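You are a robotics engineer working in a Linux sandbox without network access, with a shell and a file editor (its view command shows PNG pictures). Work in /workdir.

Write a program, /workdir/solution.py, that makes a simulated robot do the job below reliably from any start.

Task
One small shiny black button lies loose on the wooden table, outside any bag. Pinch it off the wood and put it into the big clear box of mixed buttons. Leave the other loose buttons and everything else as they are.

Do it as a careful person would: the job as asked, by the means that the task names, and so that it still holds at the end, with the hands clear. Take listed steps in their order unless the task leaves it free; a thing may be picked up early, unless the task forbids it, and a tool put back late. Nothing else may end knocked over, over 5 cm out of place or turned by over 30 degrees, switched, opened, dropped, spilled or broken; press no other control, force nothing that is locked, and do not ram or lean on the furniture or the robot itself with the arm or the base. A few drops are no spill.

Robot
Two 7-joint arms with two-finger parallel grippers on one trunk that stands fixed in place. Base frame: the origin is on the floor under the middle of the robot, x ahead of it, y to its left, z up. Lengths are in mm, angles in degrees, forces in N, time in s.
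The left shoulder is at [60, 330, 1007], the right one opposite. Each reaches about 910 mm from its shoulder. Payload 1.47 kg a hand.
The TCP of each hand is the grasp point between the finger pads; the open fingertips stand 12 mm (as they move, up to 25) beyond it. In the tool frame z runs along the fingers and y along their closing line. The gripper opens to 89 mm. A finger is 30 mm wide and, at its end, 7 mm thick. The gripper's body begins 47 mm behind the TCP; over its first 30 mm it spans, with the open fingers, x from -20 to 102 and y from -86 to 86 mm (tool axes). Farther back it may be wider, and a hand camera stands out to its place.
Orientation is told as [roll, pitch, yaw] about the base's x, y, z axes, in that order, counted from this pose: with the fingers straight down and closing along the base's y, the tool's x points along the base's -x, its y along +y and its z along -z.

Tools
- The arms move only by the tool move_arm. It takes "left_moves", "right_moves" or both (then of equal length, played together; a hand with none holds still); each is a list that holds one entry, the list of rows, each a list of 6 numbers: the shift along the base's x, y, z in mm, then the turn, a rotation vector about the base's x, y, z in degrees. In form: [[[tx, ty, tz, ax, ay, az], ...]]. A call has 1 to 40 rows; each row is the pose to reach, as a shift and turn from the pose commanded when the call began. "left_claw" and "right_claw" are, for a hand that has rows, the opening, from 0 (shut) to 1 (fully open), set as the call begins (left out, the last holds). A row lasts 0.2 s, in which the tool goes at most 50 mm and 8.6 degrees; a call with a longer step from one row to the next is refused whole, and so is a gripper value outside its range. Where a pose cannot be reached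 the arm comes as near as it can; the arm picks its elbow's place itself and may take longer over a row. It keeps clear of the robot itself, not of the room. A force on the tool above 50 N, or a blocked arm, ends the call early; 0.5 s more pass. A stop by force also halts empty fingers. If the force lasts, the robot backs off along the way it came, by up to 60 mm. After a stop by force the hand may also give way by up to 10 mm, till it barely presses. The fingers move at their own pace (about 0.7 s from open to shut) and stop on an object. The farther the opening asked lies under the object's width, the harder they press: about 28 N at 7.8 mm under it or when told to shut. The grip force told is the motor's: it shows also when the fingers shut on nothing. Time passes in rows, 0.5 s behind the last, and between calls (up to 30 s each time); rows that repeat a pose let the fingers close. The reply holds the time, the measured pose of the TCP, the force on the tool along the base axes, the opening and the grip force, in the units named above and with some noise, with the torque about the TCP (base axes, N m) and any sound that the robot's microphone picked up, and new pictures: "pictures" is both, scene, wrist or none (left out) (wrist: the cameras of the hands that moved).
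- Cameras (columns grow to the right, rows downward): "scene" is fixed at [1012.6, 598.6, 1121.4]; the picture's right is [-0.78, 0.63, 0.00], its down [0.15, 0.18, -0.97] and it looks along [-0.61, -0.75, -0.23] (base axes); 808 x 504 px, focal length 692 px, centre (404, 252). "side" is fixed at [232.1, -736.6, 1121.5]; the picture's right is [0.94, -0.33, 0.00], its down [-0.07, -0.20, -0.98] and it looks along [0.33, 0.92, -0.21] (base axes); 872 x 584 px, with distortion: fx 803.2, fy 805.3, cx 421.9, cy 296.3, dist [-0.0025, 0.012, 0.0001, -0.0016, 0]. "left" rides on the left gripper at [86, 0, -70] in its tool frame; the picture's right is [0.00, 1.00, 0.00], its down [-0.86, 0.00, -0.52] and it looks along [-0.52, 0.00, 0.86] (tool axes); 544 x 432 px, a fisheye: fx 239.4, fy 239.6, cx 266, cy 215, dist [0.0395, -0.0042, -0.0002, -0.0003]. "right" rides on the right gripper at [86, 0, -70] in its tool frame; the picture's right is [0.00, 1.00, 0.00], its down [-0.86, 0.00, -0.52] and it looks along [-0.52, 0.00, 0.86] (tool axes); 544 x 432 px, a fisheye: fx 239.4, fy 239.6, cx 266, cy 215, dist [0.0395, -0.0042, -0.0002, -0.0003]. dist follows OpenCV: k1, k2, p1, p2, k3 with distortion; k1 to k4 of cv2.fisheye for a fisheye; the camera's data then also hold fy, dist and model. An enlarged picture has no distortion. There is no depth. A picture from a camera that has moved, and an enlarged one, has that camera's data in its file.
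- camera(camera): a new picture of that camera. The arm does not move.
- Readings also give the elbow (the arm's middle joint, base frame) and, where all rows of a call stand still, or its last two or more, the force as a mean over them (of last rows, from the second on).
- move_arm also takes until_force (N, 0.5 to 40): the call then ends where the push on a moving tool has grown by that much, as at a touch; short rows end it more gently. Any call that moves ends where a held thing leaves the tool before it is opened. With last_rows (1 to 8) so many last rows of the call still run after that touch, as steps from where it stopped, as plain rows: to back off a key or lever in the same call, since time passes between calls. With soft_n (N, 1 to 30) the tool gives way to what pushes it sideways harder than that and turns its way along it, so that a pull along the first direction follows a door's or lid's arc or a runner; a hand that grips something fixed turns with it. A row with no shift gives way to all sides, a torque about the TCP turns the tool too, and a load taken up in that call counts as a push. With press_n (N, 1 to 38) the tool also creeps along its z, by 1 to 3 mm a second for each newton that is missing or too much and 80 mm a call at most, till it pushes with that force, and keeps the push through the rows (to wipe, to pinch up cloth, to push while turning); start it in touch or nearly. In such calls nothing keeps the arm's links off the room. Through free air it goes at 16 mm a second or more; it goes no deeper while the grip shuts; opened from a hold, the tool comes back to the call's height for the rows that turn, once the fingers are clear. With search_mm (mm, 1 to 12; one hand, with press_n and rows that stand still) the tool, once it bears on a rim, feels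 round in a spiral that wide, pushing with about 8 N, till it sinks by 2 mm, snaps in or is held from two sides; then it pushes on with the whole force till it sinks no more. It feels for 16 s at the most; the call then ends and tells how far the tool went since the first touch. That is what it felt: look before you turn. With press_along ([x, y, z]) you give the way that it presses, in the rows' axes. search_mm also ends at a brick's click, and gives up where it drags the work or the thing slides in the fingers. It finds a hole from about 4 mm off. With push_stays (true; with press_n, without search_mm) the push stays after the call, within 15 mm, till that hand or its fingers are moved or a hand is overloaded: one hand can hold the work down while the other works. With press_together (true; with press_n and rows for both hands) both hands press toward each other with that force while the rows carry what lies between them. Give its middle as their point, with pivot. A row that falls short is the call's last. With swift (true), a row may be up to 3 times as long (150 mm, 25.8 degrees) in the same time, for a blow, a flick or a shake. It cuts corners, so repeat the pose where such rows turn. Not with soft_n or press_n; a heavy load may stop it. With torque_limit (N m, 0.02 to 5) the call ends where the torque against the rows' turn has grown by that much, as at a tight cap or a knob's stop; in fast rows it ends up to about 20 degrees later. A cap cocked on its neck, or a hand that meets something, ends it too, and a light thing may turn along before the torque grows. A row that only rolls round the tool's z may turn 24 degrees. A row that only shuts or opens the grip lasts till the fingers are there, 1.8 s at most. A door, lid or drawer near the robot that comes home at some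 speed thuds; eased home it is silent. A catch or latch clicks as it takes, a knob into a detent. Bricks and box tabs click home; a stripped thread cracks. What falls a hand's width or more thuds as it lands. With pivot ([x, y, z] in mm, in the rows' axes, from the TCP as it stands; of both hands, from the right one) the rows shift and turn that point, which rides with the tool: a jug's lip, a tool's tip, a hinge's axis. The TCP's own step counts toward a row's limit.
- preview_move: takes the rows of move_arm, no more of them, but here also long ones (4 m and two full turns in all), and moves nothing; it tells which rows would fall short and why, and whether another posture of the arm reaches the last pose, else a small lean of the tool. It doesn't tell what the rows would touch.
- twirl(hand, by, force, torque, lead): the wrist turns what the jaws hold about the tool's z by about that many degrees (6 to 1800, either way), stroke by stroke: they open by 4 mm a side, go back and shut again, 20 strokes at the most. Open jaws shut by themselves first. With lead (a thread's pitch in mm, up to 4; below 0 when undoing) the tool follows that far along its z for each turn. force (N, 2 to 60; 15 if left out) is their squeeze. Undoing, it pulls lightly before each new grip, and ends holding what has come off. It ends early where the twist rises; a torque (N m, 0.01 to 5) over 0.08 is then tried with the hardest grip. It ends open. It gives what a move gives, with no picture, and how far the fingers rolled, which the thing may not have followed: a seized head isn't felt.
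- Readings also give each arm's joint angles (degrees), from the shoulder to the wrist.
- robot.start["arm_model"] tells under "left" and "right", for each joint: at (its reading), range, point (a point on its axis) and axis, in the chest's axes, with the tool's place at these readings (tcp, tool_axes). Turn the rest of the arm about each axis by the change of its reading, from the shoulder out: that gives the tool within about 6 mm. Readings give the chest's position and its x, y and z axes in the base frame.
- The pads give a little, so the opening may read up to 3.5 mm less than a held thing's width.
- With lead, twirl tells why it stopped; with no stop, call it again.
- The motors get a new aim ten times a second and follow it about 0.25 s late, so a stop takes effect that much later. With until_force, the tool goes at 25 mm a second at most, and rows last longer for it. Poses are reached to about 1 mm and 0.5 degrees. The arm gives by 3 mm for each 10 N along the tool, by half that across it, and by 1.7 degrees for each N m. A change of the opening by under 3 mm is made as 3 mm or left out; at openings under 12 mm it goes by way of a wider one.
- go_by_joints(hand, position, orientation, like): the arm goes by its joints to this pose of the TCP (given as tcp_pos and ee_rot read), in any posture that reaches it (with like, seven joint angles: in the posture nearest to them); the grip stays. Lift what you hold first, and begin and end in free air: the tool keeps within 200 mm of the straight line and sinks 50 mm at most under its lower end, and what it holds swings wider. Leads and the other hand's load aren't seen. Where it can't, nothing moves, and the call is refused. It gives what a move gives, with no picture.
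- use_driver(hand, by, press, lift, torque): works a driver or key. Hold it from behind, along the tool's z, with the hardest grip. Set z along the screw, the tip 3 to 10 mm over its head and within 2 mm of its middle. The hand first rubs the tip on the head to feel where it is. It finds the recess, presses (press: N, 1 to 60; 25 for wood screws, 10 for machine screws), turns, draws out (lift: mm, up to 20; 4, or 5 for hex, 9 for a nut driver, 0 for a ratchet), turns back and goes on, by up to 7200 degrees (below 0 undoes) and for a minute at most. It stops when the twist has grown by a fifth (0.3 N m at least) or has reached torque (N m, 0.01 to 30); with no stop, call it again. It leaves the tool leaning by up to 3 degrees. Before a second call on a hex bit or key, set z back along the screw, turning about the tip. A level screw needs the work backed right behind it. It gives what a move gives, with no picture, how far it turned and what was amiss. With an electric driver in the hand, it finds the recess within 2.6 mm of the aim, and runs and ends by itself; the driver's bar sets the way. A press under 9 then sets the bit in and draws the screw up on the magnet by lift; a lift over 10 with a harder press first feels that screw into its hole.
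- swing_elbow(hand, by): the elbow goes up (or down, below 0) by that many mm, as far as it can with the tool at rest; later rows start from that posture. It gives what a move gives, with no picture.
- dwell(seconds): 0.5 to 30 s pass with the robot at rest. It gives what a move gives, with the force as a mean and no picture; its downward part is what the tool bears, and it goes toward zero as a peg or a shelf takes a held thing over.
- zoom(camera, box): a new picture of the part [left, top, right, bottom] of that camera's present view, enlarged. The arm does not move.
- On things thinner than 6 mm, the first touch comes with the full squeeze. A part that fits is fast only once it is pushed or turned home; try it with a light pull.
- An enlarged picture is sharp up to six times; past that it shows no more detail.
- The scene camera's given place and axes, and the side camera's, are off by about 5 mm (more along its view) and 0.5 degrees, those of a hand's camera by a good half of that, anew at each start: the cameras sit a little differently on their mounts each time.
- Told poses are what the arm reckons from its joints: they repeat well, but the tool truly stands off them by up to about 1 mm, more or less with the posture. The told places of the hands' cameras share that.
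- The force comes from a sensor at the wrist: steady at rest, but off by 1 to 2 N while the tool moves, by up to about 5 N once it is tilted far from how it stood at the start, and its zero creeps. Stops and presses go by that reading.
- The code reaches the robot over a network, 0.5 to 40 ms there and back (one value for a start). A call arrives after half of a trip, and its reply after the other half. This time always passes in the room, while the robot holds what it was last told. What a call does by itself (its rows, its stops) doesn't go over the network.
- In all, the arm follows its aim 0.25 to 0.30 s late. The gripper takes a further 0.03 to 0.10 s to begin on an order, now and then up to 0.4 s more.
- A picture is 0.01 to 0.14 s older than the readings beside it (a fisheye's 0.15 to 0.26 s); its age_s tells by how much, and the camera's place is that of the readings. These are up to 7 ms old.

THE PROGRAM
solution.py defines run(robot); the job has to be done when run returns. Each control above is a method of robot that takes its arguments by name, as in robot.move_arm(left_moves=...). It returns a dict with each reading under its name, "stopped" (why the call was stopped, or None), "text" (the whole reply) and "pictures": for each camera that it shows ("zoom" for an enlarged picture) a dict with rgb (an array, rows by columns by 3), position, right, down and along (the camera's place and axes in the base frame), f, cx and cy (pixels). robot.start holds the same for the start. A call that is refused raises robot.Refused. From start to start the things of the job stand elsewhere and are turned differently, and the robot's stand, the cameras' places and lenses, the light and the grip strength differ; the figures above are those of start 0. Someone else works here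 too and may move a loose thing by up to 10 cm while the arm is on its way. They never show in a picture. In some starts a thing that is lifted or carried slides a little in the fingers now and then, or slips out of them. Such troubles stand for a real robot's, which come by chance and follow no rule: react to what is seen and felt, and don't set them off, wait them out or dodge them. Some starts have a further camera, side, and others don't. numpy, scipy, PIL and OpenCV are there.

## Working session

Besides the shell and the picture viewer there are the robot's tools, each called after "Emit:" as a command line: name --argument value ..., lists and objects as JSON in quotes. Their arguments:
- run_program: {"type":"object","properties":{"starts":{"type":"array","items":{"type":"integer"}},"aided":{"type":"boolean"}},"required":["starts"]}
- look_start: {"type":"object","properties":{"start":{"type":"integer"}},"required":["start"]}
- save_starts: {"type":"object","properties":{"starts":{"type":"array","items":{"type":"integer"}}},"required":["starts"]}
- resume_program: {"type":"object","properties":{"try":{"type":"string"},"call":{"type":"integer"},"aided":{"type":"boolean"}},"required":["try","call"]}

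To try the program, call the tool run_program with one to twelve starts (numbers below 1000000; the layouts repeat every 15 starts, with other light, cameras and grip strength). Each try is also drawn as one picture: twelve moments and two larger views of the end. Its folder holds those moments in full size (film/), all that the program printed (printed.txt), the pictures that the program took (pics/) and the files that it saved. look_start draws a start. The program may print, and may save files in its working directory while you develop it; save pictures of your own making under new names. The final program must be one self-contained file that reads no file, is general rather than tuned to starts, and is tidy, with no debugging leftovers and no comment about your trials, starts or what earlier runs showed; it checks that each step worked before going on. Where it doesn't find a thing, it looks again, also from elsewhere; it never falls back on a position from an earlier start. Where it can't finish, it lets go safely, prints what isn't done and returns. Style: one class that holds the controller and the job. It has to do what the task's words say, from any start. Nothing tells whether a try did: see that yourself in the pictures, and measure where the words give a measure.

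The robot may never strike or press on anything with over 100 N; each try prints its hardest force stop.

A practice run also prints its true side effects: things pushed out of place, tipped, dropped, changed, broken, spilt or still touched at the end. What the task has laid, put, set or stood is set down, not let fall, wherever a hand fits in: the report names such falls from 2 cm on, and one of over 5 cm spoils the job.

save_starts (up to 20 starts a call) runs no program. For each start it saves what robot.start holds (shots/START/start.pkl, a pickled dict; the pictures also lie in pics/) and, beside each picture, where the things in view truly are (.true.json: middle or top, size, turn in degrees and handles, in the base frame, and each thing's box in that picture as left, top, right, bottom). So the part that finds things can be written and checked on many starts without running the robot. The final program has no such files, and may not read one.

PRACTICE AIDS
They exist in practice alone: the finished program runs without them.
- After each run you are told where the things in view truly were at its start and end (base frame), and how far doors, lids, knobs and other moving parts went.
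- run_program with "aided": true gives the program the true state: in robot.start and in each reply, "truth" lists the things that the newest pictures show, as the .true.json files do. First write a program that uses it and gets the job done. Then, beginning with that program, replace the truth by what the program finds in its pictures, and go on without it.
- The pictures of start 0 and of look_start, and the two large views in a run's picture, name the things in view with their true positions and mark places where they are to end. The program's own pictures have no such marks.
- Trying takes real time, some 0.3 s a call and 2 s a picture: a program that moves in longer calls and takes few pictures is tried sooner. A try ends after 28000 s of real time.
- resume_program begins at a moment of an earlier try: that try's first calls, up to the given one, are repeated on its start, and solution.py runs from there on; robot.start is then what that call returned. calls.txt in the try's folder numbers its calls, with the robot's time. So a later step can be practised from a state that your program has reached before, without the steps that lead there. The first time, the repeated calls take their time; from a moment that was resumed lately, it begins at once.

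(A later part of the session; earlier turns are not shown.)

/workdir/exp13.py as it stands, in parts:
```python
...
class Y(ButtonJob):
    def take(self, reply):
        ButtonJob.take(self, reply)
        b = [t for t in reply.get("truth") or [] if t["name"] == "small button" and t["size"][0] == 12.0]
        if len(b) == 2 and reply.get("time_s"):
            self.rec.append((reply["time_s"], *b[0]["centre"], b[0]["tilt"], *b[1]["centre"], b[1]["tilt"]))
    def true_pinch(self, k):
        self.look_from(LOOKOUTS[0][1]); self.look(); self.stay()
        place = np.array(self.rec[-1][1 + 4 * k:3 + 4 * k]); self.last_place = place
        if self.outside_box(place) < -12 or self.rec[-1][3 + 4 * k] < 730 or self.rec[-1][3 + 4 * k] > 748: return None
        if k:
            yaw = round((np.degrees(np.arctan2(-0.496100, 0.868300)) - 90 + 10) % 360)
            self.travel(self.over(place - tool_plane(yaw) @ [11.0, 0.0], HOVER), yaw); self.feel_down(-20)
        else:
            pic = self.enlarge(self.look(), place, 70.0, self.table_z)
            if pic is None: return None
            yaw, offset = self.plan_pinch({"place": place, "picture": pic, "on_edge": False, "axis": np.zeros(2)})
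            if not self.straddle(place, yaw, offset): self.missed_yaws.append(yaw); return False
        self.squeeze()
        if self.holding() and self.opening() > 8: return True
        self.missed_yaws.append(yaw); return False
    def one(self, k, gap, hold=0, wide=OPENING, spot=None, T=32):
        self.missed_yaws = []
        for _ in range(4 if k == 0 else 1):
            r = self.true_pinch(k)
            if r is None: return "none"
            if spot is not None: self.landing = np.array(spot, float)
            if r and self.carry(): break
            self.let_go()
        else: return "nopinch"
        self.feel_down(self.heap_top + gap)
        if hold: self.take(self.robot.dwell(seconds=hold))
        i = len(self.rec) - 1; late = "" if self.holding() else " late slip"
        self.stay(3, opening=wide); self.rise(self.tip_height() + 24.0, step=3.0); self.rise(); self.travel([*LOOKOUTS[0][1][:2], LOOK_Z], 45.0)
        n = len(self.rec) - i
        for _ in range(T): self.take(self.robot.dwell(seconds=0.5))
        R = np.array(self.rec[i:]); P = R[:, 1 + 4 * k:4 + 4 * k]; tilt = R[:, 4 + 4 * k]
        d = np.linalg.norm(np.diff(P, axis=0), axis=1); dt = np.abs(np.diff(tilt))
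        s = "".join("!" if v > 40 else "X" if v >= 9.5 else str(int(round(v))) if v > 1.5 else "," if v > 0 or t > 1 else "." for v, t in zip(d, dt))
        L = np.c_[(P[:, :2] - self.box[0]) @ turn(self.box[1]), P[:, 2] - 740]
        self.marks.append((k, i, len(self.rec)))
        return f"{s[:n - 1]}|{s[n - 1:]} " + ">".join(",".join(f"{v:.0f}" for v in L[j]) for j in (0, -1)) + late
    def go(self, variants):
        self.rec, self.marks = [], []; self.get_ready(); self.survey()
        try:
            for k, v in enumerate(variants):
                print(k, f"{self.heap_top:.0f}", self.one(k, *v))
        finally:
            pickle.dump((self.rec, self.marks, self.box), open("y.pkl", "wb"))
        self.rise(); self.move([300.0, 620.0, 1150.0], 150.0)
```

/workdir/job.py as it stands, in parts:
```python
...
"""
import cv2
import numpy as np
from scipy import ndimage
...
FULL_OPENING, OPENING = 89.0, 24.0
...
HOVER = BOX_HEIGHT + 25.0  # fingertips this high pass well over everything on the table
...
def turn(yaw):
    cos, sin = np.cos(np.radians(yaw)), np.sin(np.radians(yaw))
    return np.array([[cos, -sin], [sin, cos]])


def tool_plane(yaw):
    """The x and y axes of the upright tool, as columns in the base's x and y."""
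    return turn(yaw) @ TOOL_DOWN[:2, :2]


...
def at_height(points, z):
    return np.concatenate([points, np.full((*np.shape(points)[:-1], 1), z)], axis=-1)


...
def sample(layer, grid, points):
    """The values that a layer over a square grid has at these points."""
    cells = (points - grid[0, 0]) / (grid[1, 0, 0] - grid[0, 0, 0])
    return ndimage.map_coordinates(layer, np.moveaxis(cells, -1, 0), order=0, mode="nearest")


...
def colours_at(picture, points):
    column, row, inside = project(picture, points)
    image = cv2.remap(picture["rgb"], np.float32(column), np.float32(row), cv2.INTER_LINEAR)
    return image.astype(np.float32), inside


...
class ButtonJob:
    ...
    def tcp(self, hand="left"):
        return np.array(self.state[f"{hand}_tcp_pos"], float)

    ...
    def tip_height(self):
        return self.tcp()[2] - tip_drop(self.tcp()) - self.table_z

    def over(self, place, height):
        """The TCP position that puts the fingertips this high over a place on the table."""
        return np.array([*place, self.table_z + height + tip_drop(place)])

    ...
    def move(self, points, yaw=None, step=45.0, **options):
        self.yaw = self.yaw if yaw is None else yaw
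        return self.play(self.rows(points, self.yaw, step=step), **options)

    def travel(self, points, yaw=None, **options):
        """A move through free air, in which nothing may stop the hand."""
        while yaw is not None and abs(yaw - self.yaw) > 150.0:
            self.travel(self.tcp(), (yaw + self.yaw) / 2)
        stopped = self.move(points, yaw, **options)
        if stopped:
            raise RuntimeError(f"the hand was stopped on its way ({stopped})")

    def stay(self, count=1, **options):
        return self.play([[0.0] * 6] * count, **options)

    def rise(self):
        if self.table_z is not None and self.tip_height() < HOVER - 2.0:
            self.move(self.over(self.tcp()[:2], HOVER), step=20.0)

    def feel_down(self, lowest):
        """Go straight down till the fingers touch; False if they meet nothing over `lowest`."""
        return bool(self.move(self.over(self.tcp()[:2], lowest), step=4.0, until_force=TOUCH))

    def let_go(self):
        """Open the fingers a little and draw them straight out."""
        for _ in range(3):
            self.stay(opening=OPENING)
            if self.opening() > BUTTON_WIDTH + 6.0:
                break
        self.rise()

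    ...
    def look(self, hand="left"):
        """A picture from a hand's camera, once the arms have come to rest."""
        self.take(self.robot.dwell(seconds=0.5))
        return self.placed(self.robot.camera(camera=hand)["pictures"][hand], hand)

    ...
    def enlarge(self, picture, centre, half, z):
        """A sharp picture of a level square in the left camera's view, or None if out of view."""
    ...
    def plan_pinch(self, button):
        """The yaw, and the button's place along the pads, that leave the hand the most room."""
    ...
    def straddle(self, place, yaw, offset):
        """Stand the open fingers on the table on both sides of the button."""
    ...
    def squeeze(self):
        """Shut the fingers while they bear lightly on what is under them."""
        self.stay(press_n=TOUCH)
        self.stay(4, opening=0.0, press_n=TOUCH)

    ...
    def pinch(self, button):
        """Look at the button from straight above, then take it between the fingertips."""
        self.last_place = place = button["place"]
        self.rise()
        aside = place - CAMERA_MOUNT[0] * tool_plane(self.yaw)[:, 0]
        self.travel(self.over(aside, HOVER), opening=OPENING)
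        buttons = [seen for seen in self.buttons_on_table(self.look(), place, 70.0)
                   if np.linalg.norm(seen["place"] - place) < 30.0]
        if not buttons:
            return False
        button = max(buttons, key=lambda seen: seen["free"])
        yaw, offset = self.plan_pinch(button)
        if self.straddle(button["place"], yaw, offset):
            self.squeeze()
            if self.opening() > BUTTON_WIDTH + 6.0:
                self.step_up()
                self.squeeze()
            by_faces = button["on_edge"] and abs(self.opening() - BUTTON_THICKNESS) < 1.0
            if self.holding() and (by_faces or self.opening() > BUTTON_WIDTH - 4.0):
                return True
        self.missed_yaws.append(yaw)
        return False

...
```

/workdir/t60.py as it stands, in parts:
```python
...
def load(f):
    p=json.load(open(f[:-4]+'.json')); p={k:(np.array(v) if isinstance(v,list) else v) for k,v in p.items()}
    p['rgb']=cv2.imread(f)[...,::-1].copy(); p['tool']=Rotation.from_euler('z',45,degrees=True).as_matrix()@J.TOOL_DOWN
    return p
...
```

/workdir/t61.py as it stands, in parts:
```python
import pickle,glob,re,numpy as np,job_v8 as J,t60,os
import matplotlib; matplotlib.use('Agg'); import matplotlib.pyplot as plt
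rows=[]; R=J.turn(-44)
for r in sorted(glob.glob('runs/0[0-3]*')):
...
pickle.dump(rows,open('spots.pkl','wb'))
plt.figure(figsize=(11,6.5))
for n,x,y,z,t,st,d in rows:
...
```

View /workdir/v/m.png

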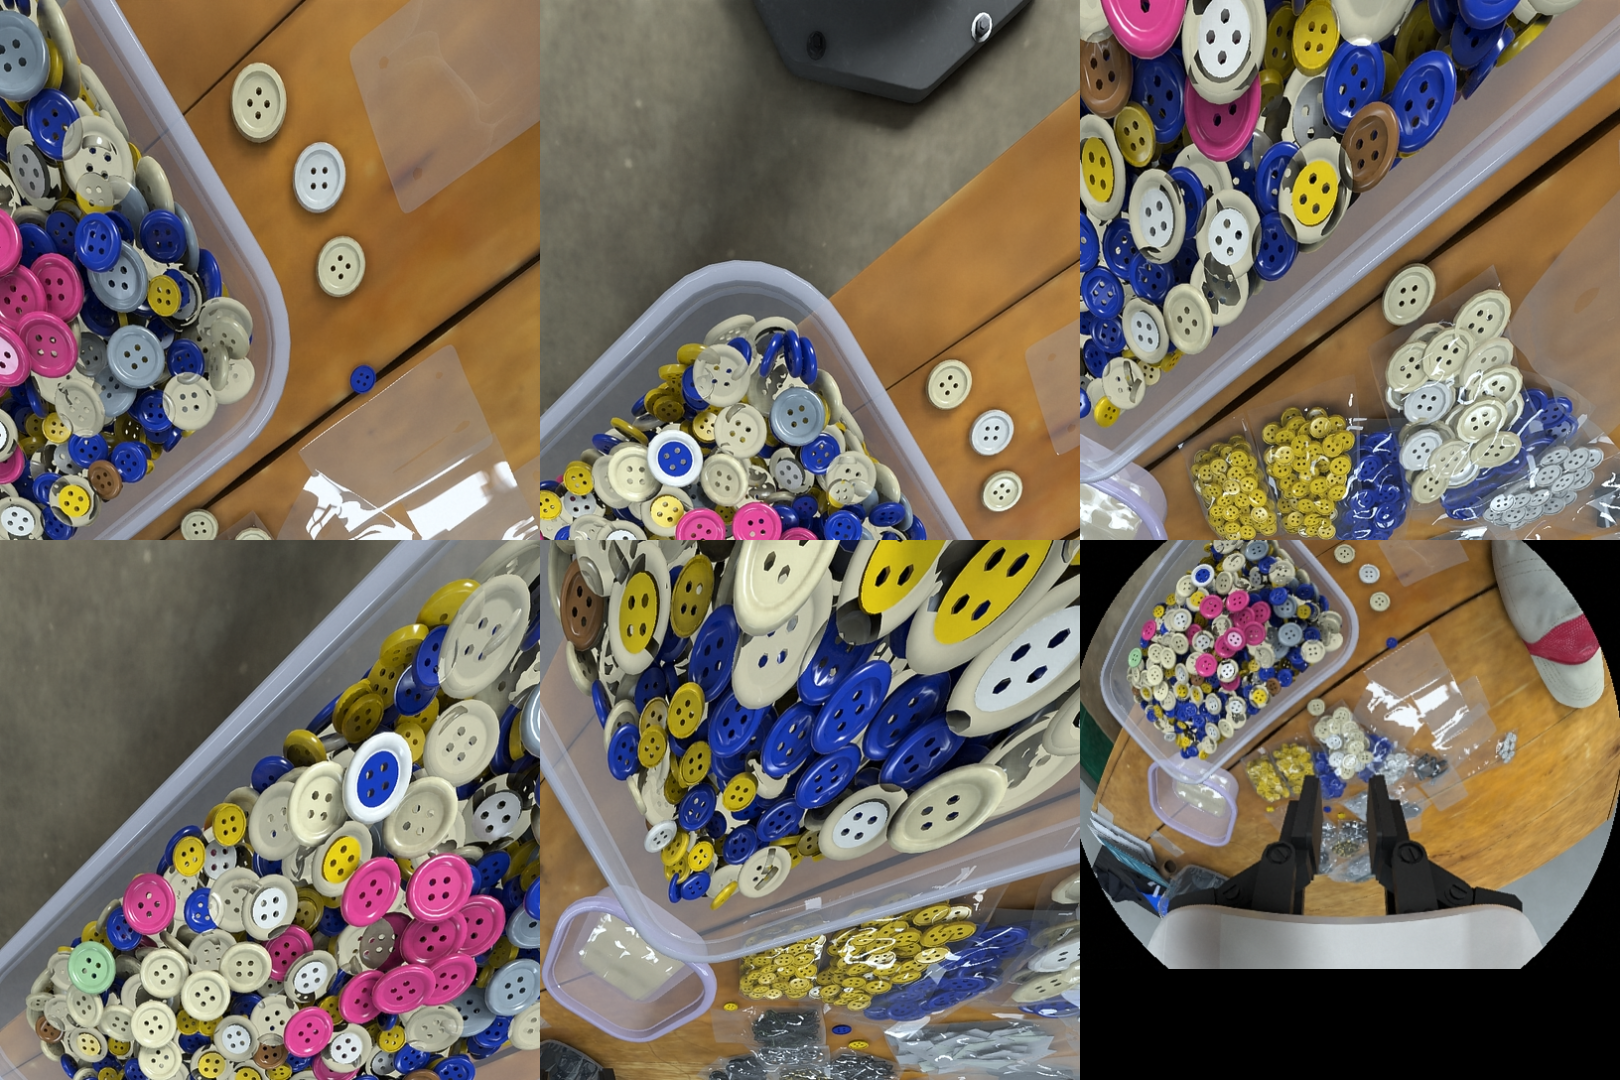

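```bash
cd /workdir; rm v/m.png; python3 - <<'E'
s=open('t61.py').read()
s=s.replace("import matplotlib; matplotlib.use('Agg'); import matplotlib.pyplot as plt\n","import cv2\n")
s=s[:s.index("plt.figure")]+'''
out,box,z=pickle.load(open('runs/045_start0/top.pkl','rb')); K=4.5
g=np.dstack(np.meshgrid(np.arange(-135,135,1/K),np.arange(90,-90,-1/K)))@R.T+[652,-70]
im=(J.colours_at(out[3][0],J.at_height(g,z+63))[0][...,::-1]*0.6).astype(np.uint8).copy()
for n,x,y,zz,t,st,d in sorted(rows,key=lambda r:r[5]>40):
    ev=st>40; c=(int((x+135)*K),int((90-y)*K)); cv2.circle(im,c,8 if ev else 4,(0,0,255) if ev else (0,165,255) if d>25 else (0,255,0),-1)
    if ev: print(n,round(x),round(y),round(zz),round(t),round(st))
print(len(rows)); cv2.imwrite('v/m.png',im)
'''
open('t61.py','w').write(s)
E
python3 t61.py
```

```text
008_start21 -69 -9 92 15 44
014_start32 -74 -11 53 22 48
014_start4 -74 -7 53 23 50
023_start29 -84 -31 49 24 582
023_start37 -42 2 61 58 75
028_start47 4 6 57 56 1316
034_start57 5 8 60 52 59
034_start62 -59 5 52 38 42
039_start53 -46 19 47 53 141
039_start64 -46 25 56 38 50
043_start81 12 11 57 11 76
044_start84 11 1 53 41 43
047_start92 5 12 59 6 99
047_start93 5 9 1 6 227
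040_start101 -52 9 62 30 99
040_start106 -43 13 63 30 99
040_start109 -49 3 62 30 99
138
```

View /workdir/v/m.png

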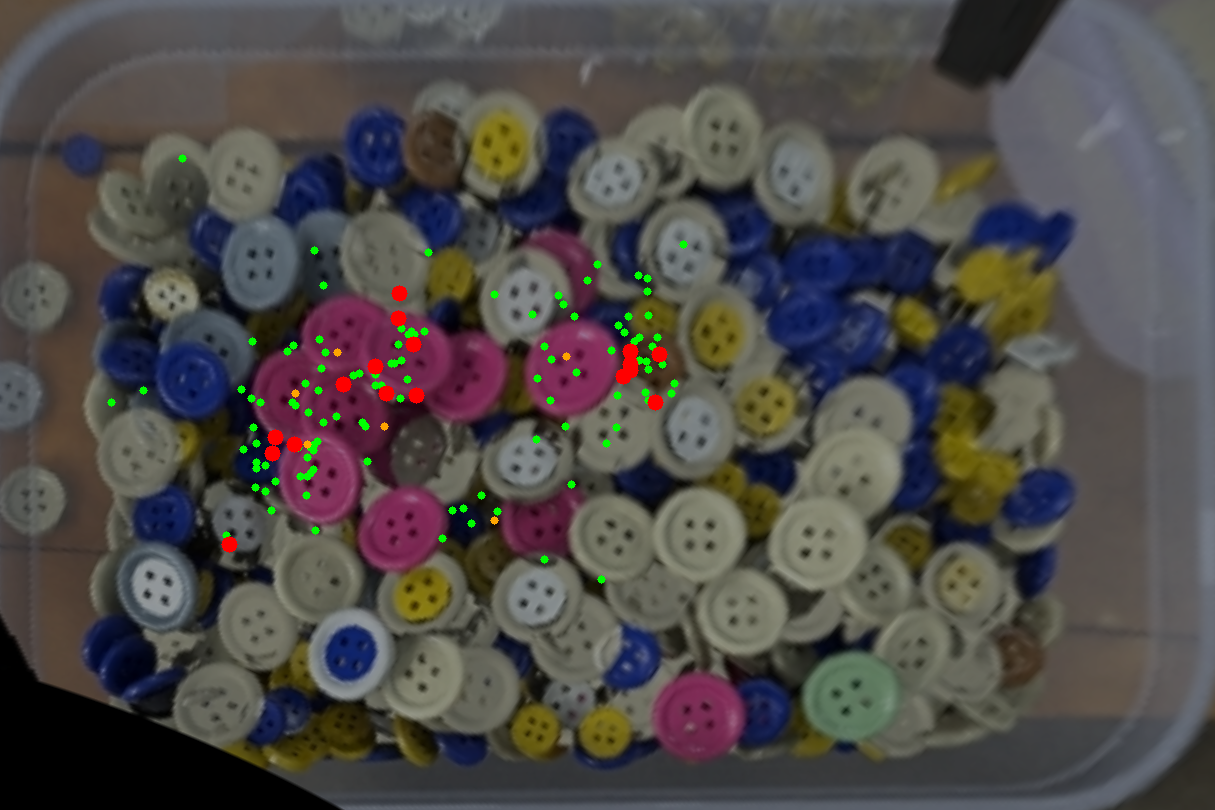

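```bash
cd /workdir; python3 - <<'E'
s=open('exp13.py').read()
old=s[s.index("        if k:\n            yaw"):s.index("        self.squeeze()")]
s=s.replace(old,'''        pic = self.enlarge(self.look(), place, 70.0, self.table_z)
        if pic is None: return None
        yaw, offset = self.plan_pinch({"place": place, "picture": pic, "on_edge": False, "axis": np.zeros(2)})
        if k:
            self.travel(self.over(place - tool_plane(yaw) @ [offset, 0.0], HOVER), yaw); self.feel_down(-20)
            if self.tip_height() > 4: self.missed_yaws.append(yaw); return False
        elif not self.straddle(place, yaw, offset): self.missed_yaws.append(yaw); return False
''')
s=s.replace("def one(self, k, gap, hold=0, wide=OPENING, spot=None, T=32):","def one(self, k, spot, tamp, gap, hold=10.0, T=30):")
s=s.replace("for _ in range(4 if k == 0 else 1):","for _ in range(4 if k == 0 else 3):")
s=s.replace('''        self.feel_down(self.heap_top + gap)
''','''        self.feel_down(self.heap_top + tamp)
        if gap != tamp: self.move(self.over(self.tcp()[:2], self.heap_top + gap))
''')
s=s.replace("self.stay(3, opening=wide); self.rise(self.tip_height() + 24.0, step=3.0); self.rise(); self.travel","self.let_go(); self.travel")
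s=s.replace('''for j in (0, -1)) + late''','''for j in (0, -1)) + f" {min(tilt[-1], 180 - tilt[-1]):.0f}d" + late + (" GONE" if len(R) < n + T else "")''')
s=s.replace('''print(k, f"{self.heap_top:.0f}", self.one(k, *v))''','''print(self.one(k, *v))''')
s=s.replace('''        return f"{s[:n - 1]}|{s[n - 1:]} "''','''        import re; s = re.sub(r"[.,]{4,}", lambda m: f"({len(m[0])}:{m[0].count(',')})", s)
        return f"{s} "''')
open('exp13.py','w').write(s)
E
cat job.py exp13.py > solution.py; cat >> solution.py <<'E'
def run(robot):
    Y(robot).go([((-22, -25), -8.0, -3.0), ((15, -22), -8.0, -3.0)])
E
python3 -c "import solution"; sed -n '/def one/,/def go/p' exp13.py
```

```text
    def one(self, k, spot, tamp, gap, hold=10.0, T=30):
        self.missed_yaws = []
        for _ in range(4 if k == 0 else 3):
            r = self.true_pinch(k)
            if r is None: return "none"
            if spot is not None: self.landing = np.array(spot, float)
            if r and self.carry(): break
            self.let_go()
        else: return "nopinch"
        self.feel_down(self.heap_top + tamp)
        if gap != tamp: self.move(self.over(self.tcp()[:2], self.heap_top + gap))
        if hold: self.take(self.robot.dwell(seconds=hold))
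        i = len(self.rec) - 1; late = "" if self.holding() else " late slip"
        self.let_go(); self.travel([*LOOKOUTS[0][1][:2], LOOK_Z], 45.0)
        n = len(self.rec) - i
        for _ in range(T): self.take(self.robot.dwell(seconds=0.5))
        R = np.array(self.rec[i:]); P = R[:, 1 + 4 * k:4 + 4 * k]; tilt = R[:, 4 + 4 * k]
        d = np.linalg.norm(np.diff(P, axis=0), axis=1); dt = np.abs(np.diff(tilt))
        s = "".join("!" if v > 40 else "X" if v >= 9.5 else str(int(round(v))) if v > 1.5 else "," if v > 0 or t > 1 else "." for v, t in zip(d, dt))
        L = np.c_[(P[:, :2] - self.box[0]) @ turn(self.box[1]), P[:, 2] - 740]
        self.marks.append((k, i, len(self.rec)))
        import re; s = re.sub(r"[.,]{4,}", lambda m: f"({len(m[0])}:{m[0].count(',')})", s)
        return f"{s} " + ">".join(",".join(f"{v:.0f}" for v in L[j]) for j in (0, -1)) + f" {min(tilt[-1], 180 - tilt[-1]):.0f}d" + late + (" GONE" if len(R) < n + T else "")
    def go(self, variants):
```

Emit:
run_program --starts '[120,121,122,124,127,128,129,131,133,134,135,136]' --aided true

```text
start 120: the program ran to its end; ended at 226 s after 148 calls; force stops 0; side effects: button black was dropped, not set down; small button was let fall 6 cm into its place; picture: runs/048_start120/film.png
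truly, at the start (base frame, mm): small button middle [443.0, 164.0, 741.0], turned 13.0 degrees; button box middle [652.0, -70.0, 779.0], turned -44.0 degrees; baseball cap middle [507.0, 317.0, 768.0]; zip bag middle [511.0, 124.0, 740.0]; large button middle [554.0, 71.0, 742.0], turned 12.0 degrees; large button middle [538.0, 44.0, 742.0], turned 52.0 degrees; large button middle [581.0, 87.0, 742.0], turned -28.0 degrees; small button middle [621.0, 109.0, 741.0], turned 79.0 degrees; zip bag middle [649.0, 133.0, 741.0]; zip bag middle [681.0, 209.0, 741.0]; zip bag middle [681.0, 191.0, 740.0]; zip bag middle [705.0, 124.0, 743.0]; zip bag middle [713.0, 235.0, 742.0]; bag of a few white buttons middle [732.0, 285.0, 743.0], turned -45.0 degrees; large button middle [708.0, 40.0, 742.0], turned 110.0 degrees; bag of large cream buttons middle [751.0, 84.0, 753.0], turned -45.0 degrees
truly, at the end (base frame, mm): small button middle [554.0, 70.0, 745.0], turned 5.0 degrees; button box middle [652.0, -70.0, 779.0], turned -44.0 degrees
nopinch
nopinch

start 121: the program ran to its end; ended at 176 s after 117 calls; force stops 0; side effects: button blue was pushed out of place; picture: runs/048_start121/film.png
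truly, at the start (base frame, mm): small button middle [395.0, 206.0, 741.0], turned 1.0 degrees; button box middle [652.0, -71.0, 779.0], turned -44.0 degrees; baseball cap middle [507.0, 316.0, 768.0]; zip bag middle [511.0, 124.0, 740.0]; large button middle [554.0, 71.0, 742.0], turned 12.0 degrees; large button middle [538.0, 43.0, 742.0], turned 52.0 degrees; large button middle [581.0, 87.0, 742.0], turned -28.0 degrees; small button middle [621.0, 108.0, 741.0], turned 79.0 degrees; zip bag middle [649.0, 133.0, 741.0]; zip bag middle [681.0, 209.0, 741.0]; zip bag middle [681.0, 191.0, 740.0]; zip bag middle [705.0, 124.0, 743.0]; zip bag middle [713.0, 235.0, 742.0]; bag of a few white buttons middle [732.0, 285.0, 743.0], turned -45.0 degrees; large button middle [708.0, 39.0, 742.0], turned 110.0 degrees
truly, at the end (base frame, mm): small button middle [614.0, -66.0, 792.0], turned -120.0 degrees; button box middle [652.0, -71.0, 779.0], turned -44.0 degrees
X(32:13) -23,-26,68>-27,-24,52 23d
nopinch

start 122: the program ran to its end; ended at 204 s after 140 calls; force stops 0; side effects: button blue was pushed out of place; picture: runs/048_start122/film.png
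truly, at the start (base frame, mm): small button middle [536.0, 95.0, 741.0], turned 137.0 degrees; button box middle [722.0, -70.0, 779.0], turned -44.0 degrees; zip bag middle [581.0, 124.0, 740.0]; baseball cap middle [577.0, 317.0, 768.0]; large button middle [608.0, 44.0, 742.0], turned 52.0 degrees; large button middle [625.0, 71.0, 742.0], turned 12.0 degrees
truly, at the end (base frame, mm): small button middle [687.0, -62.0, 793.0], turned -28.0 degrees; button box middle [722.0, -70.0, 779.0], turned -44.0 degrees; small button middle [739.0, -106.0, 793.0], turned -147.0 degrees
X(4:1)2,2,,X4(21:6) -19,-25,76>-33,-16,54 58d
X2,,2(29:9) 20,-12,80>34,-11,53 63d

start 124: the program ran to its end; ended at 215 s after 158 calls; force stops 0; side effects: button blue was pushed out of place; picture: runs/048_start124/film.png
truly, at the start (base frame, mm): small button middle [474.0, 209.0, 741.0], turned -42.0 degrees; button box middle [722.0, -70.0, 779.0], turned -44.0 degrees; baseball cap middle [577.0, 317.0, 768.0]; zip bag middle [581.0, 124.0, 740.0]; large button middle [625.0, 71.0, 742.0], turned 12.0 degrees; large button middle [608.0, 44.0, 742.0], turned 52.0 degrees; large button middle [652.0, 87.0, 742.0], turned -28.0 degrees; small button middle [692.0, 109.0, 741.0], turned 79.0 degrees; zip bag middle [720.0, 133.0, 741.0]
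truly, at the end (base frame, mm): small button middle [690.0, -63.0, 790.0], turned 16.0 degrees; button box middle [722.0, -70.0, 779.0], turned -44.0 degrees; small button middle [666.0, -101.0, 792.0], turned 17.0 degrees
X(32:8) -19,-14,70>-25,-17,51 25d
X2(15:3)!(15:15) 22,-17,74>-16,-61,52 27d

start 127: the program ran to its end; ended at 177 s after 116 calls; force stops 0; side effects: button blue was pushed out of place; picture: runs/048_start127/film.png
truly, at the start (base frame, mm): small button middle [407.0, 206.0, 741.0], turned -171.0 degrees; button box middle [722.0, -71.0, 779.0], turned -44.0 degrees; baseball cap middle [578.0, 316.0, 768.0]; zip bag middle [581.0, 124.0, 740.0]; large button middle [625.0, 71.0, 742.0], turned 12.0 degrees; large button middle [608.0, 43.0, 742.0], turned 52.0 degrees; large button middle [652.0, 87.0, 742.0], turned -28.0 degrees; small button middle [692.0, 108.0, 741.0], turned 79.0 degrees; zip bag middle [720.0, 133.0, 741.0]
truly, at the end (base frame, mm): small button middle [701.0, -74.0, 791.0], turned -114.0 degrees; button box middle [722.0, -71.0, 779.0], turned -44.0 degrees
X(32:12) -18,-23,73>-14,-22,51 17d
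nopinch

start 128: the program ran to its end; ended at 139 s after 105 calls; force stops 0; side effects: none; picture: runs/048_start128/film.png
truly, at the start (base frame, mm): small button middle [450.0, 275.0, 741.0], turned -94.0 degrees; button box middle [722.0, 0.0, 779.0], turned -44.0 degrees; baseball cap middle [577.0, 387.0, 768.0]; zip bag middle [581.0, 195.0, 740.0]; large button middle [608.0, 114.0, 742.0], turned 52.0 degrees; large button middle [625.0, 142.0, 742.0], turned 12.0 degrees
truly, at the end (base frame, mm): small button middle [693.0, -14.0, 776.0], turned 70.0 degrees; button box middle [722.0, 0.0, 779.0], turned -44.0 degrees
X(32:3) -22,-24,74>-15,-26,42 65d
nopinch

start 129: the program ran to its end; ended at 130 s after 87 calls; force stops 0; side effects: small button was let fall 3 cm into its place; picture: runs/048_start129/film.png
truly, at the start (base frame, mm): small button middle [421.0, 159.0, 741.0], turned 60.0 degrees; button box middle [722.0, -70.0, 779.0], turned -44.0 degrees; baseball cap middle [577.0, 317.0, 768.0]; zip bag middle [581.0, 124.0, 740.0]; large button middle [608.0, 44.0, 742.0], turned 52.0 degrees; large button middle [625.0, 71.0, 742.0], turned 12.0 degrees
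truly, at the end (base frame, mm): small button middle [665.0, -47.0, 790.0], turned 48.0 degrees; button box middle [722.0, -70.0, 779.0], turned -44.0 degrees
none
nopinch

start 131: the program ran to its end; ended at 156 s after 113 calls; force stops 0; side effects: button blue was pushed out of place; picture: runs/048_start131/film.png
truly, at the start (base frame, mm): small button middle [455.0, 189.0, 741.0], turned 50.0 degrees; button box middle [722.0, -70.0, 779.0], turned -44.0 degrees; baseball cap middle [577.0, 317.0, 768.0]; zip bag middle [581.0, 124.0, 740.0]; large button middle [625.0, 71.0, 742.0], turned 12.0 degrees; large button middle [608.0, 44.0, 742.0], turned 52.0 degrees; large button middle [652.0, 87.0, 742.0], turned -28.0 degrees; small button middle [692.0, 109.0, 741.0], turned 79.0 degrees; zip bag middle [720.0, 133.0, 741.0]; zip bag middle [752.0, 209.0, 741.0]; zip bag middle [752.0, 191.0, 740.0]
truly, at the end (base frame, mm): small button middle [699.0, -74.0, 792.0], turned 60.0 degrees; button box middle [722.0, -70.0, 779.0], turned -44.0 degrees
X(32:2) -17,-24,73>-15,-22,53 16d
nopinch

start 133: the program ran to its end; ended at 201 s after 138 calls; force stops 0; side effects: none; picture: runs/048_start133/film.png
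truly, at the start (base frame, mm): small button middle [401.0, 169.0, 741.0], turned -130.0 degrees; button box middle [687.0, -106.0, 779.0], turned -44.0 degrees; baseball cap middle [542.0, 281.0, 768.0]; zip bag middle [546.0, 89.0, 740.0]; large button middle [573.0, 8.0, 742.0], turned 52.0 degrees; large button middle [590.0, 36.0, 742.0], turned 12.0 degrees; large button middle [616.0, 52.0, 742.0], turned -28.0 degrees; small button middle [656.0, 73.0, 741.0], turned 79.0 degrees; zip bag middle [685.0, 98.0, 741.0]; zip bag middle [716.0, 174.0, 741.0]; zip bag middle [716.0, 156.0, 740.0]
truly, at the end (base frame, mm): small button middle [647.0, -98.0, 792.0], turned 37.0 degrees; button box middle [687.0, -106.0, 779.0], turned -44.0 degrees
X(32:3) -20,-24,68>-28,-19,52 23d
nopinch

start 134: the program ran to its end; ended at 172 s after 117 calls; force stops 0; side effects: button blue was pushed out of place; picture: runs/048_start134/film.png
truly, at the start (base frame, mm): small button middle [421.0, 186.0, 741.0], turned -65.0 degrees; button box middle [722.0, -70.0, 779.0], turned -44.0 degrees; baseball cap middle [577.0, 317.0, 768.0]; zip bag middle [581.0, 124.0, 740.0]; large button middle [608.0, 44.0, 742.0], turned 52.0 degrees; large button middle [625.0, 71.0, 742.0], turned 12.0 degrees; large button middle [652.0, 87.0, 742.0], turned -28.0 degrees
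truly, at the end (base frame, mm): small button middle [690.0, -62.0, 791.0], turned -15.0 degrees; button box middle [722.0, -70.0, 779.0], turned -44.0 degrees
X(32:13) -18,-20,74>-29,-21,52 22d
nopinch

start 135: the program ran to its end; ended at 226 s after 156 calls; force stops 0; side effects: button blue was pushed out of place; button black does not stay where it was left; button blue does not stay where it was left; picture: runs/048_start135/film.png
truly, at the start (base frame, mm): small button middle [443.0, 164.0, 741.0], turned 13.0 degrees; button box middle [652.0, -70.0, 779.0], turned -44.0 degrees; baseball cap middle [507.0, 317.0, 768.0]; large button middle [538.0, 44.0, 742.0], turned 52.0 degrees; large button middle [554.0, 71.0, 742.0], turned 12.0 degrees; zip bag middle [511.0, 124.0, 740.0]
truly, at the end (base frame, mm): small button middle [614.0, -59.0, 791.0], turned -168.0 degrees; button box middle [652.0, -70.0, 779.0], turned -44.0 degrees; small button middle [637.0, -93.0, 792.0], turned 98.0 degrees
X(32:5) -25,-19,66>-26,-17,52 5d
X,.6(17:8)2(12:3) 15,-20,67>12,-26,52 54d

start 136: the program ran to its end; ended at 157 s after 110 calls; force stops 0; side effects: button blue was pushed out of place; small button was let fall 3 cm into its place; picture: runs/048_start136/film.png
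truly, at the start (base frame, mm): small button middle [395.0, 206.0, 741.0], turned 1.0 degrees; button box middle [652.0, -70.0, 779.0], turned -44.0 degrees; baseball cap middle [507.0, 317.0, 768.0]; large button middle [538.0, 44.0, 742.0], turned 52.0 degrees; large button middle [554.0, 71.0, 742.0], turned 12.0 degrees; large button middle [581.0, 87.0, 742.0], turned -28.0 degrees; zip bag middle [511.0, 124.0, 740.0]; small button middle [621.0, 109.0, 741.0], turned 79.0 degrees; large button middle [708.0, 40.0, 742.0], turned 110.0 degrees; zip bag middle [649.0, 133.0, 741.0]; bag of large cream buttons middle [751.0, 84.0, 753.0], turned -45.0 degrees
truly, at the end (base frame, mm): small button middle [591.0, -16.0, 787.0], turned -123.0 degrees; button box middle [652.0, -70.0, 779.0], turned -44.0 degrees; small button middle [645.0, -95.0, 796.0], turned -28.0 degrees
none
X(33:5) 15,-19,69>19,-23,56 28d
```

```bash
cd /workdir; python3 - <<'E'
import pickle,numpy as np
np.set_printoptions(suppress=True,precision=1,linewidth=200)
for s in (135,122,124,136):
    rec,marks,box=pickle.load(open(f'runs/048_start{s}/y.pkl','rb')); R=np.array(rec); print(s); print(R[-5:])
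E
for s in 92 89 94 97; do echo $s; grep -E "let_go|table_is_clear" runs/047_start$s/log.txt | grep -v zoom | tail -6 | sed -E 's/ \[[-0-9., ]+\] [-0-9.]+ \[[-0-9., ]+\]//' | cut -c1-140; done
```

```text
135
[[218.7 614.  -65.  789.   25.  637.  -92.  792.   54. ]
 [219.7 614.  -65.  789.   25.  637.  -92.  792.   54. ]
 [220.7 614.  -65.  789.   25.  637.  -92.  792.   54. ]
 [221.7 614.  -65.  789.   25.  637.  -92.  792.   54. ]
 [222.8 614.  -65.  789.   25.  637.  -92.  792.   54. ]]
122
[[ 195.8  687.   -62.   793.   127.   739.  -106.   793.   117. ]
 [ 196.8  687.   -62.   793.   127.   739.  -106.   793.   118. ]
 [ 197.9  687.   -62.   793.   126.   739.  -106.   793.   118. ]
 [ 198.9  687.   -62.   793.   125.   739.  -106.   793.   118. ]
 [ 199.9  687.   -62.   793.   124.   739.  -106.   793.   117. ]]
124
[[ 207.7  690.   -63.   790.    27.   664.  -102.   793.   145. ]
 [ 208.7  690.   -63.   790.    28.   664.  -102.   793.   148. ]
 [ 209.7  690.   -63.   790.    28.   664.  -101.   793.   153. ]
 [ 210.8  690.   -63.   790.    28.   665.  -101.   793.   153. ]
 [ 211.8  690.   -63.   790.    28.   665.  -101.   792.   153. ]]
136
[[149.4 591.  -16.  787.   74.  645.  -95.  796.  152. ]
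 [150.4 591.  -16.  786.   74.  645.  -95.  796.  151. ]
 [151.4 591.  -16.  787.   74.  645.  -95.  796.  152. ]
 [152.4 591.  -16.  787.   73.  645.  -95.  796.  152. ]
 [153.4 591.  -16.  787.   74.  645.  -95.  796.  152. ]]
92
67 let_go/stay move_arm 1 68.6  23.6 0.1  [([742.0, -61.0, 801.0], 97)]
68 let_go/rise move_arm 2 69.5  23.6 0.1  [([742.0, -61.0, 800.0], 102)]
69 w/table_is_clear/look_from/travel move_arm 8 72.4  23.6 0.0  [([742.0, -62.0, 800.0], 111)]
70 w/table_is_clear/look_from/look dwell  73.4  23.6 0.1  [([742.0, -62.0, 799.0], 113)]
71 w/table_is_clear/look_from/look camera  None        [([742.0, -62.0, 799.0], 113)]
   >> table_is_clear True h=273 w=23.6 out=156
89
34 let_go/stay move_arm 1 45.9  24.4 0.0  [([738.0, -69.0, 802.0], 46)]
35 let_go/rise move_arm 2 46.9  24.4 0.0  [([739.0, -69.0, 801.0], 40)]
36 w/table_is_clear/look_from/travel move_arm 8 49.1  24.4 0.1  [([740.0, -69.0, 800.0], 31)]
37 w/table_is_clear/look_from/look dwell  50.1  24.4 0.1  [([740.0, -69.0, 799.0], 23)]
38 w/table_is_clear/look_from/look camera  None        [([740.0, -69.0, 799.0], 23)]
   >> table_is_clear True h=274 w=24.4 out=159
94
29 let_go/stay move_arm 1 43.6  24.3 0.1  [([741.0, -66.0, 796.0], 31)]
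30 let_go/rise move_arm 2 44.8  24.3 0.0  [([741.0, -66.0, 796.0], 26)]
31 w/table_is_clear/look_from/travel move_arm 8 47.8  24.3 0.1  [([742.0, -67.0, 796.0], 26)]
32 w/table_is_clear/look_from/look dwell  48.8  24.3 0.0  [([742.0, -67.0, 795.0], 18)]
33 w/table_is_clear/look_from/look camera  None        [([742.0, -67.0, 795.0], 18)]
   >> table_is_clear True h=275 w=24.3 out=158
97
34 let_go/stay move_arm 1 47.1  24.0 0.1  [([743.0, -64.0, 799.0], 32)]
35 let_go/rise move_arm 2 48.1  24.0 0.1  [([743.0, -64.0, 798.0], 26)]
36 w/table_is_clear/look_from/travel move_arm 8 51.1  24.0 0.1  [([743.0, -64.0, 798.0], 16)]
37 w/table_is_clear/look_from/look dwell  52.1  24.0 0.0  [([743.0, -64.0, 797.0], 16)]
38 w/table_is_clear/look_from/look camera  None        [([743.0, -64.0, 797.0], 16)]
   >> table_is_clear True h=274 w=24.0 out=156
```

```bash
cd /workdir; cat > t62.py <<'E'
import pickle,numpy as np,glob,sys
for r in sorted(sum((glob.glob(f'runs/{a}_*') for a in sys.argv[1:]),[])):
    try: rec,marks,box=pickle.load(open(r+'/y.pkl','rb'))
    except Exception: continue
    R=np.array(rec)
    for k,i,j in marks:
        P=R[i+1:,1+4*k:4+4*k]; t=R[i+1:,0]-R[i,0]; d=np.linalg.norm(np.diff(P,axis=0),axis=1)
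        print(r[5:],k,f"T={t[-1]:.0f}",[f"2nd@{R[m[1],0]-R[i,0]:.0f}" for m in marks if m[0]>k],' '.join(f"{t[n+1]:.0f}s:{d[n]:.0f}" for n in np.nonzero(d>2.5)[0]))
E
python3 t62.py 043 048; cat t51.py | head -40
```

```text
043_start78 0 T=166 [] 9s:3 11s:3 27s:8 101s:5 102s:4
043_start79 0 T=157 [] 40s:5 47s:4 53s:3
043_start80 0 T=195 ['2nd@150'] 165s:9
043_start80 1 T=44 [] 
043_start81 1 T=11 [] 11s:76
043_start82 1 T=43 [] 
048_start121 0 T=115 [] 
048_start122 0 T=146 ['2nd@107'] 13s:19 14s:4
048_start122 1 T=40 [] 
048_start124 0 T=134 ['2nd@100'] 
048_start124 1 T=34 [] 19s:54
048_start127 0 T=117 [] 
048_start128 0 T=83 [] 
048_start131 0 T=100 [] 
048_start133 0 T=119 [] 
048_start134 0 T=115 [] 
048_start135 0 T=172 ['2nd@132'] 137s:5
048_start135 1 T=40 [] 9s:6
048_start136 1 T=39 [] 
import pickle,glob,numpy as np,job as J
np.set_printoptions(suppress=True,precision=0,linewidth=200)
n=0
for r in sorted(glob.glob('runs/0*')):
    try: L=pickle.load(open(r+'/log.pkl','rb'))
    except Exception: continue
    if len(L[0])!=4 or not L[0][3].get('truth'): continue
    box=[t for t in L[0][3]['truth'] if 'box' in t['name'] and t.get('size') and t['size'][0]>200]
    if not box: continue
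    c=np.array(box[0]['centre'][:2]); R=J.turn(-44)
    for i,(t,nm,k,o) in enumerate(L):
        if 'left the tool' in (o.get('stopped') or ''):
            p=np.array(o['left_tcp_pos']); e=None
            for t2,n2,k2,o2 in L[i+1:i+30]:
                if 'pinch' in t2 and 'straddle' in t2: break
                b=[x['centre'] for x in o2.get('truth') or [] if x['name']=='small button' and x['size'][0]==12.0] if o2.get('pictures') else []
                if b: e=np.array(b[0]); break
            h=p[2]-765.3
            if h>20: print(r[5:],'h',round(h),'at',(p[:2]-c)@R,'end',None if e is None else ((e[:2]-c)@R,round(e[2]-740)))
            else: n+=1; print('   low',r[5:],'at',(p[:2]-c)@R,'d',None if e is None else (e[:2]-p[:2])@R)
```

```bash
cd /workdir; rm -f v/m.png; python3 - <<'E'
import pickle,numpy as np,job as J,cv2
from scipy import ndimage
R=pickle.load(open('heaps.pkl','rb')); T=J.turn(-44)
G=np.dstack(np.meshgrid(np.arange(-80,80,1.0),np.arange(60,-60,-1.0)))
H=[]
for n,z,mid,yaw,fr,pc,h,g in R:
    H.append(J.sample(h,g,G@J.turn(yaw).T+mid)-pc[1]+62.7)
H=np.array(H); ref=np.nanmedian(H,0)
for it in range(3):
    A=[];S=[]
    for h in H:
        best=min(((np.nanmean(np.minimum(np.abs(np.roll(h,(a,b),(0,1))-ref),6)[15:-15,15:-15]),a,b) for a in range(-7,8) for b in range(-7,8)))
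        A.append(np.roll(h,best[1:],(0,1))); S.append(best[1:])
    ref=np.nanmedian(A,0)
print('box-fit scatter',np.std(S,0))
im=cv2.applyColorMap(np.clip((np.nan_to_num(ref,nan=45)-48)/24*255,0,255).astype(np.uint8),cv2.COLORMAP_JET); K=7
im=cv2.resize(im,None,fx=K,fy=K,interpolation=cv2.INTER_NEAREST)
for x in range(-70,80,10):
    for y in range(-50,60,10): cv2.putText(im,f"{ref[60-y,x+80]:.0f}",((x+80)*K-10,(60-y)*K+5),0,.45,(0,0,0),1)
for x,y in ((0,0),(-22,-25)): cv2.circle(im,((x+80)*K,(60-y)*K),6*K,(255,255,255),2)
cv2.imwrite('v/m.png',im); pickle.dump(ref,open('ref.pkl','wb'))
E
```

```text
box-fit scatter [1.36787929 1.47901995]<stdin>:14: RuntimeWarning: All-NaN slice encountered
```

View /workdir/v/m.png

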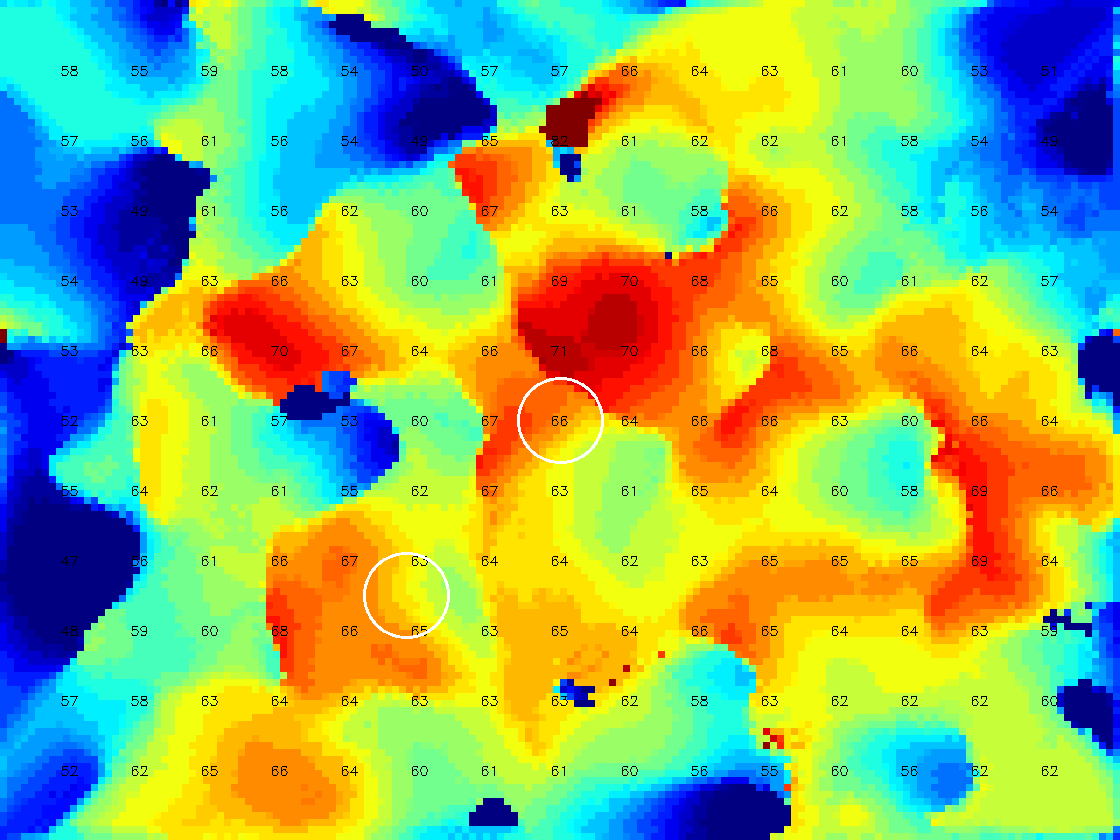

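```bash
cd /workdir; python3 - <<'E'
s=open('exp13.py').read()
s=s.replace("self.landing = np.array(spot, float)","self.landing = np.array(spot, float) + np.random.default_rng().uniform(-4, 4, 2)")
s=s.replace("if len(b) == 2 and reply.get(\"time_s\"):\n","if b and reply.get(\"time_s\"):\n            b = b * 2\n")
open('exp13.py','w').write(s)
E
cat job.py exp13.py > solution.py; cat >> solution.py <<'E'
def run(robot):
    Y(robot).go([((-20, -24), -8.0, -4.0, 10.0, 60)])
E
python3 -c "import solution"
```

```text
(no output)
```

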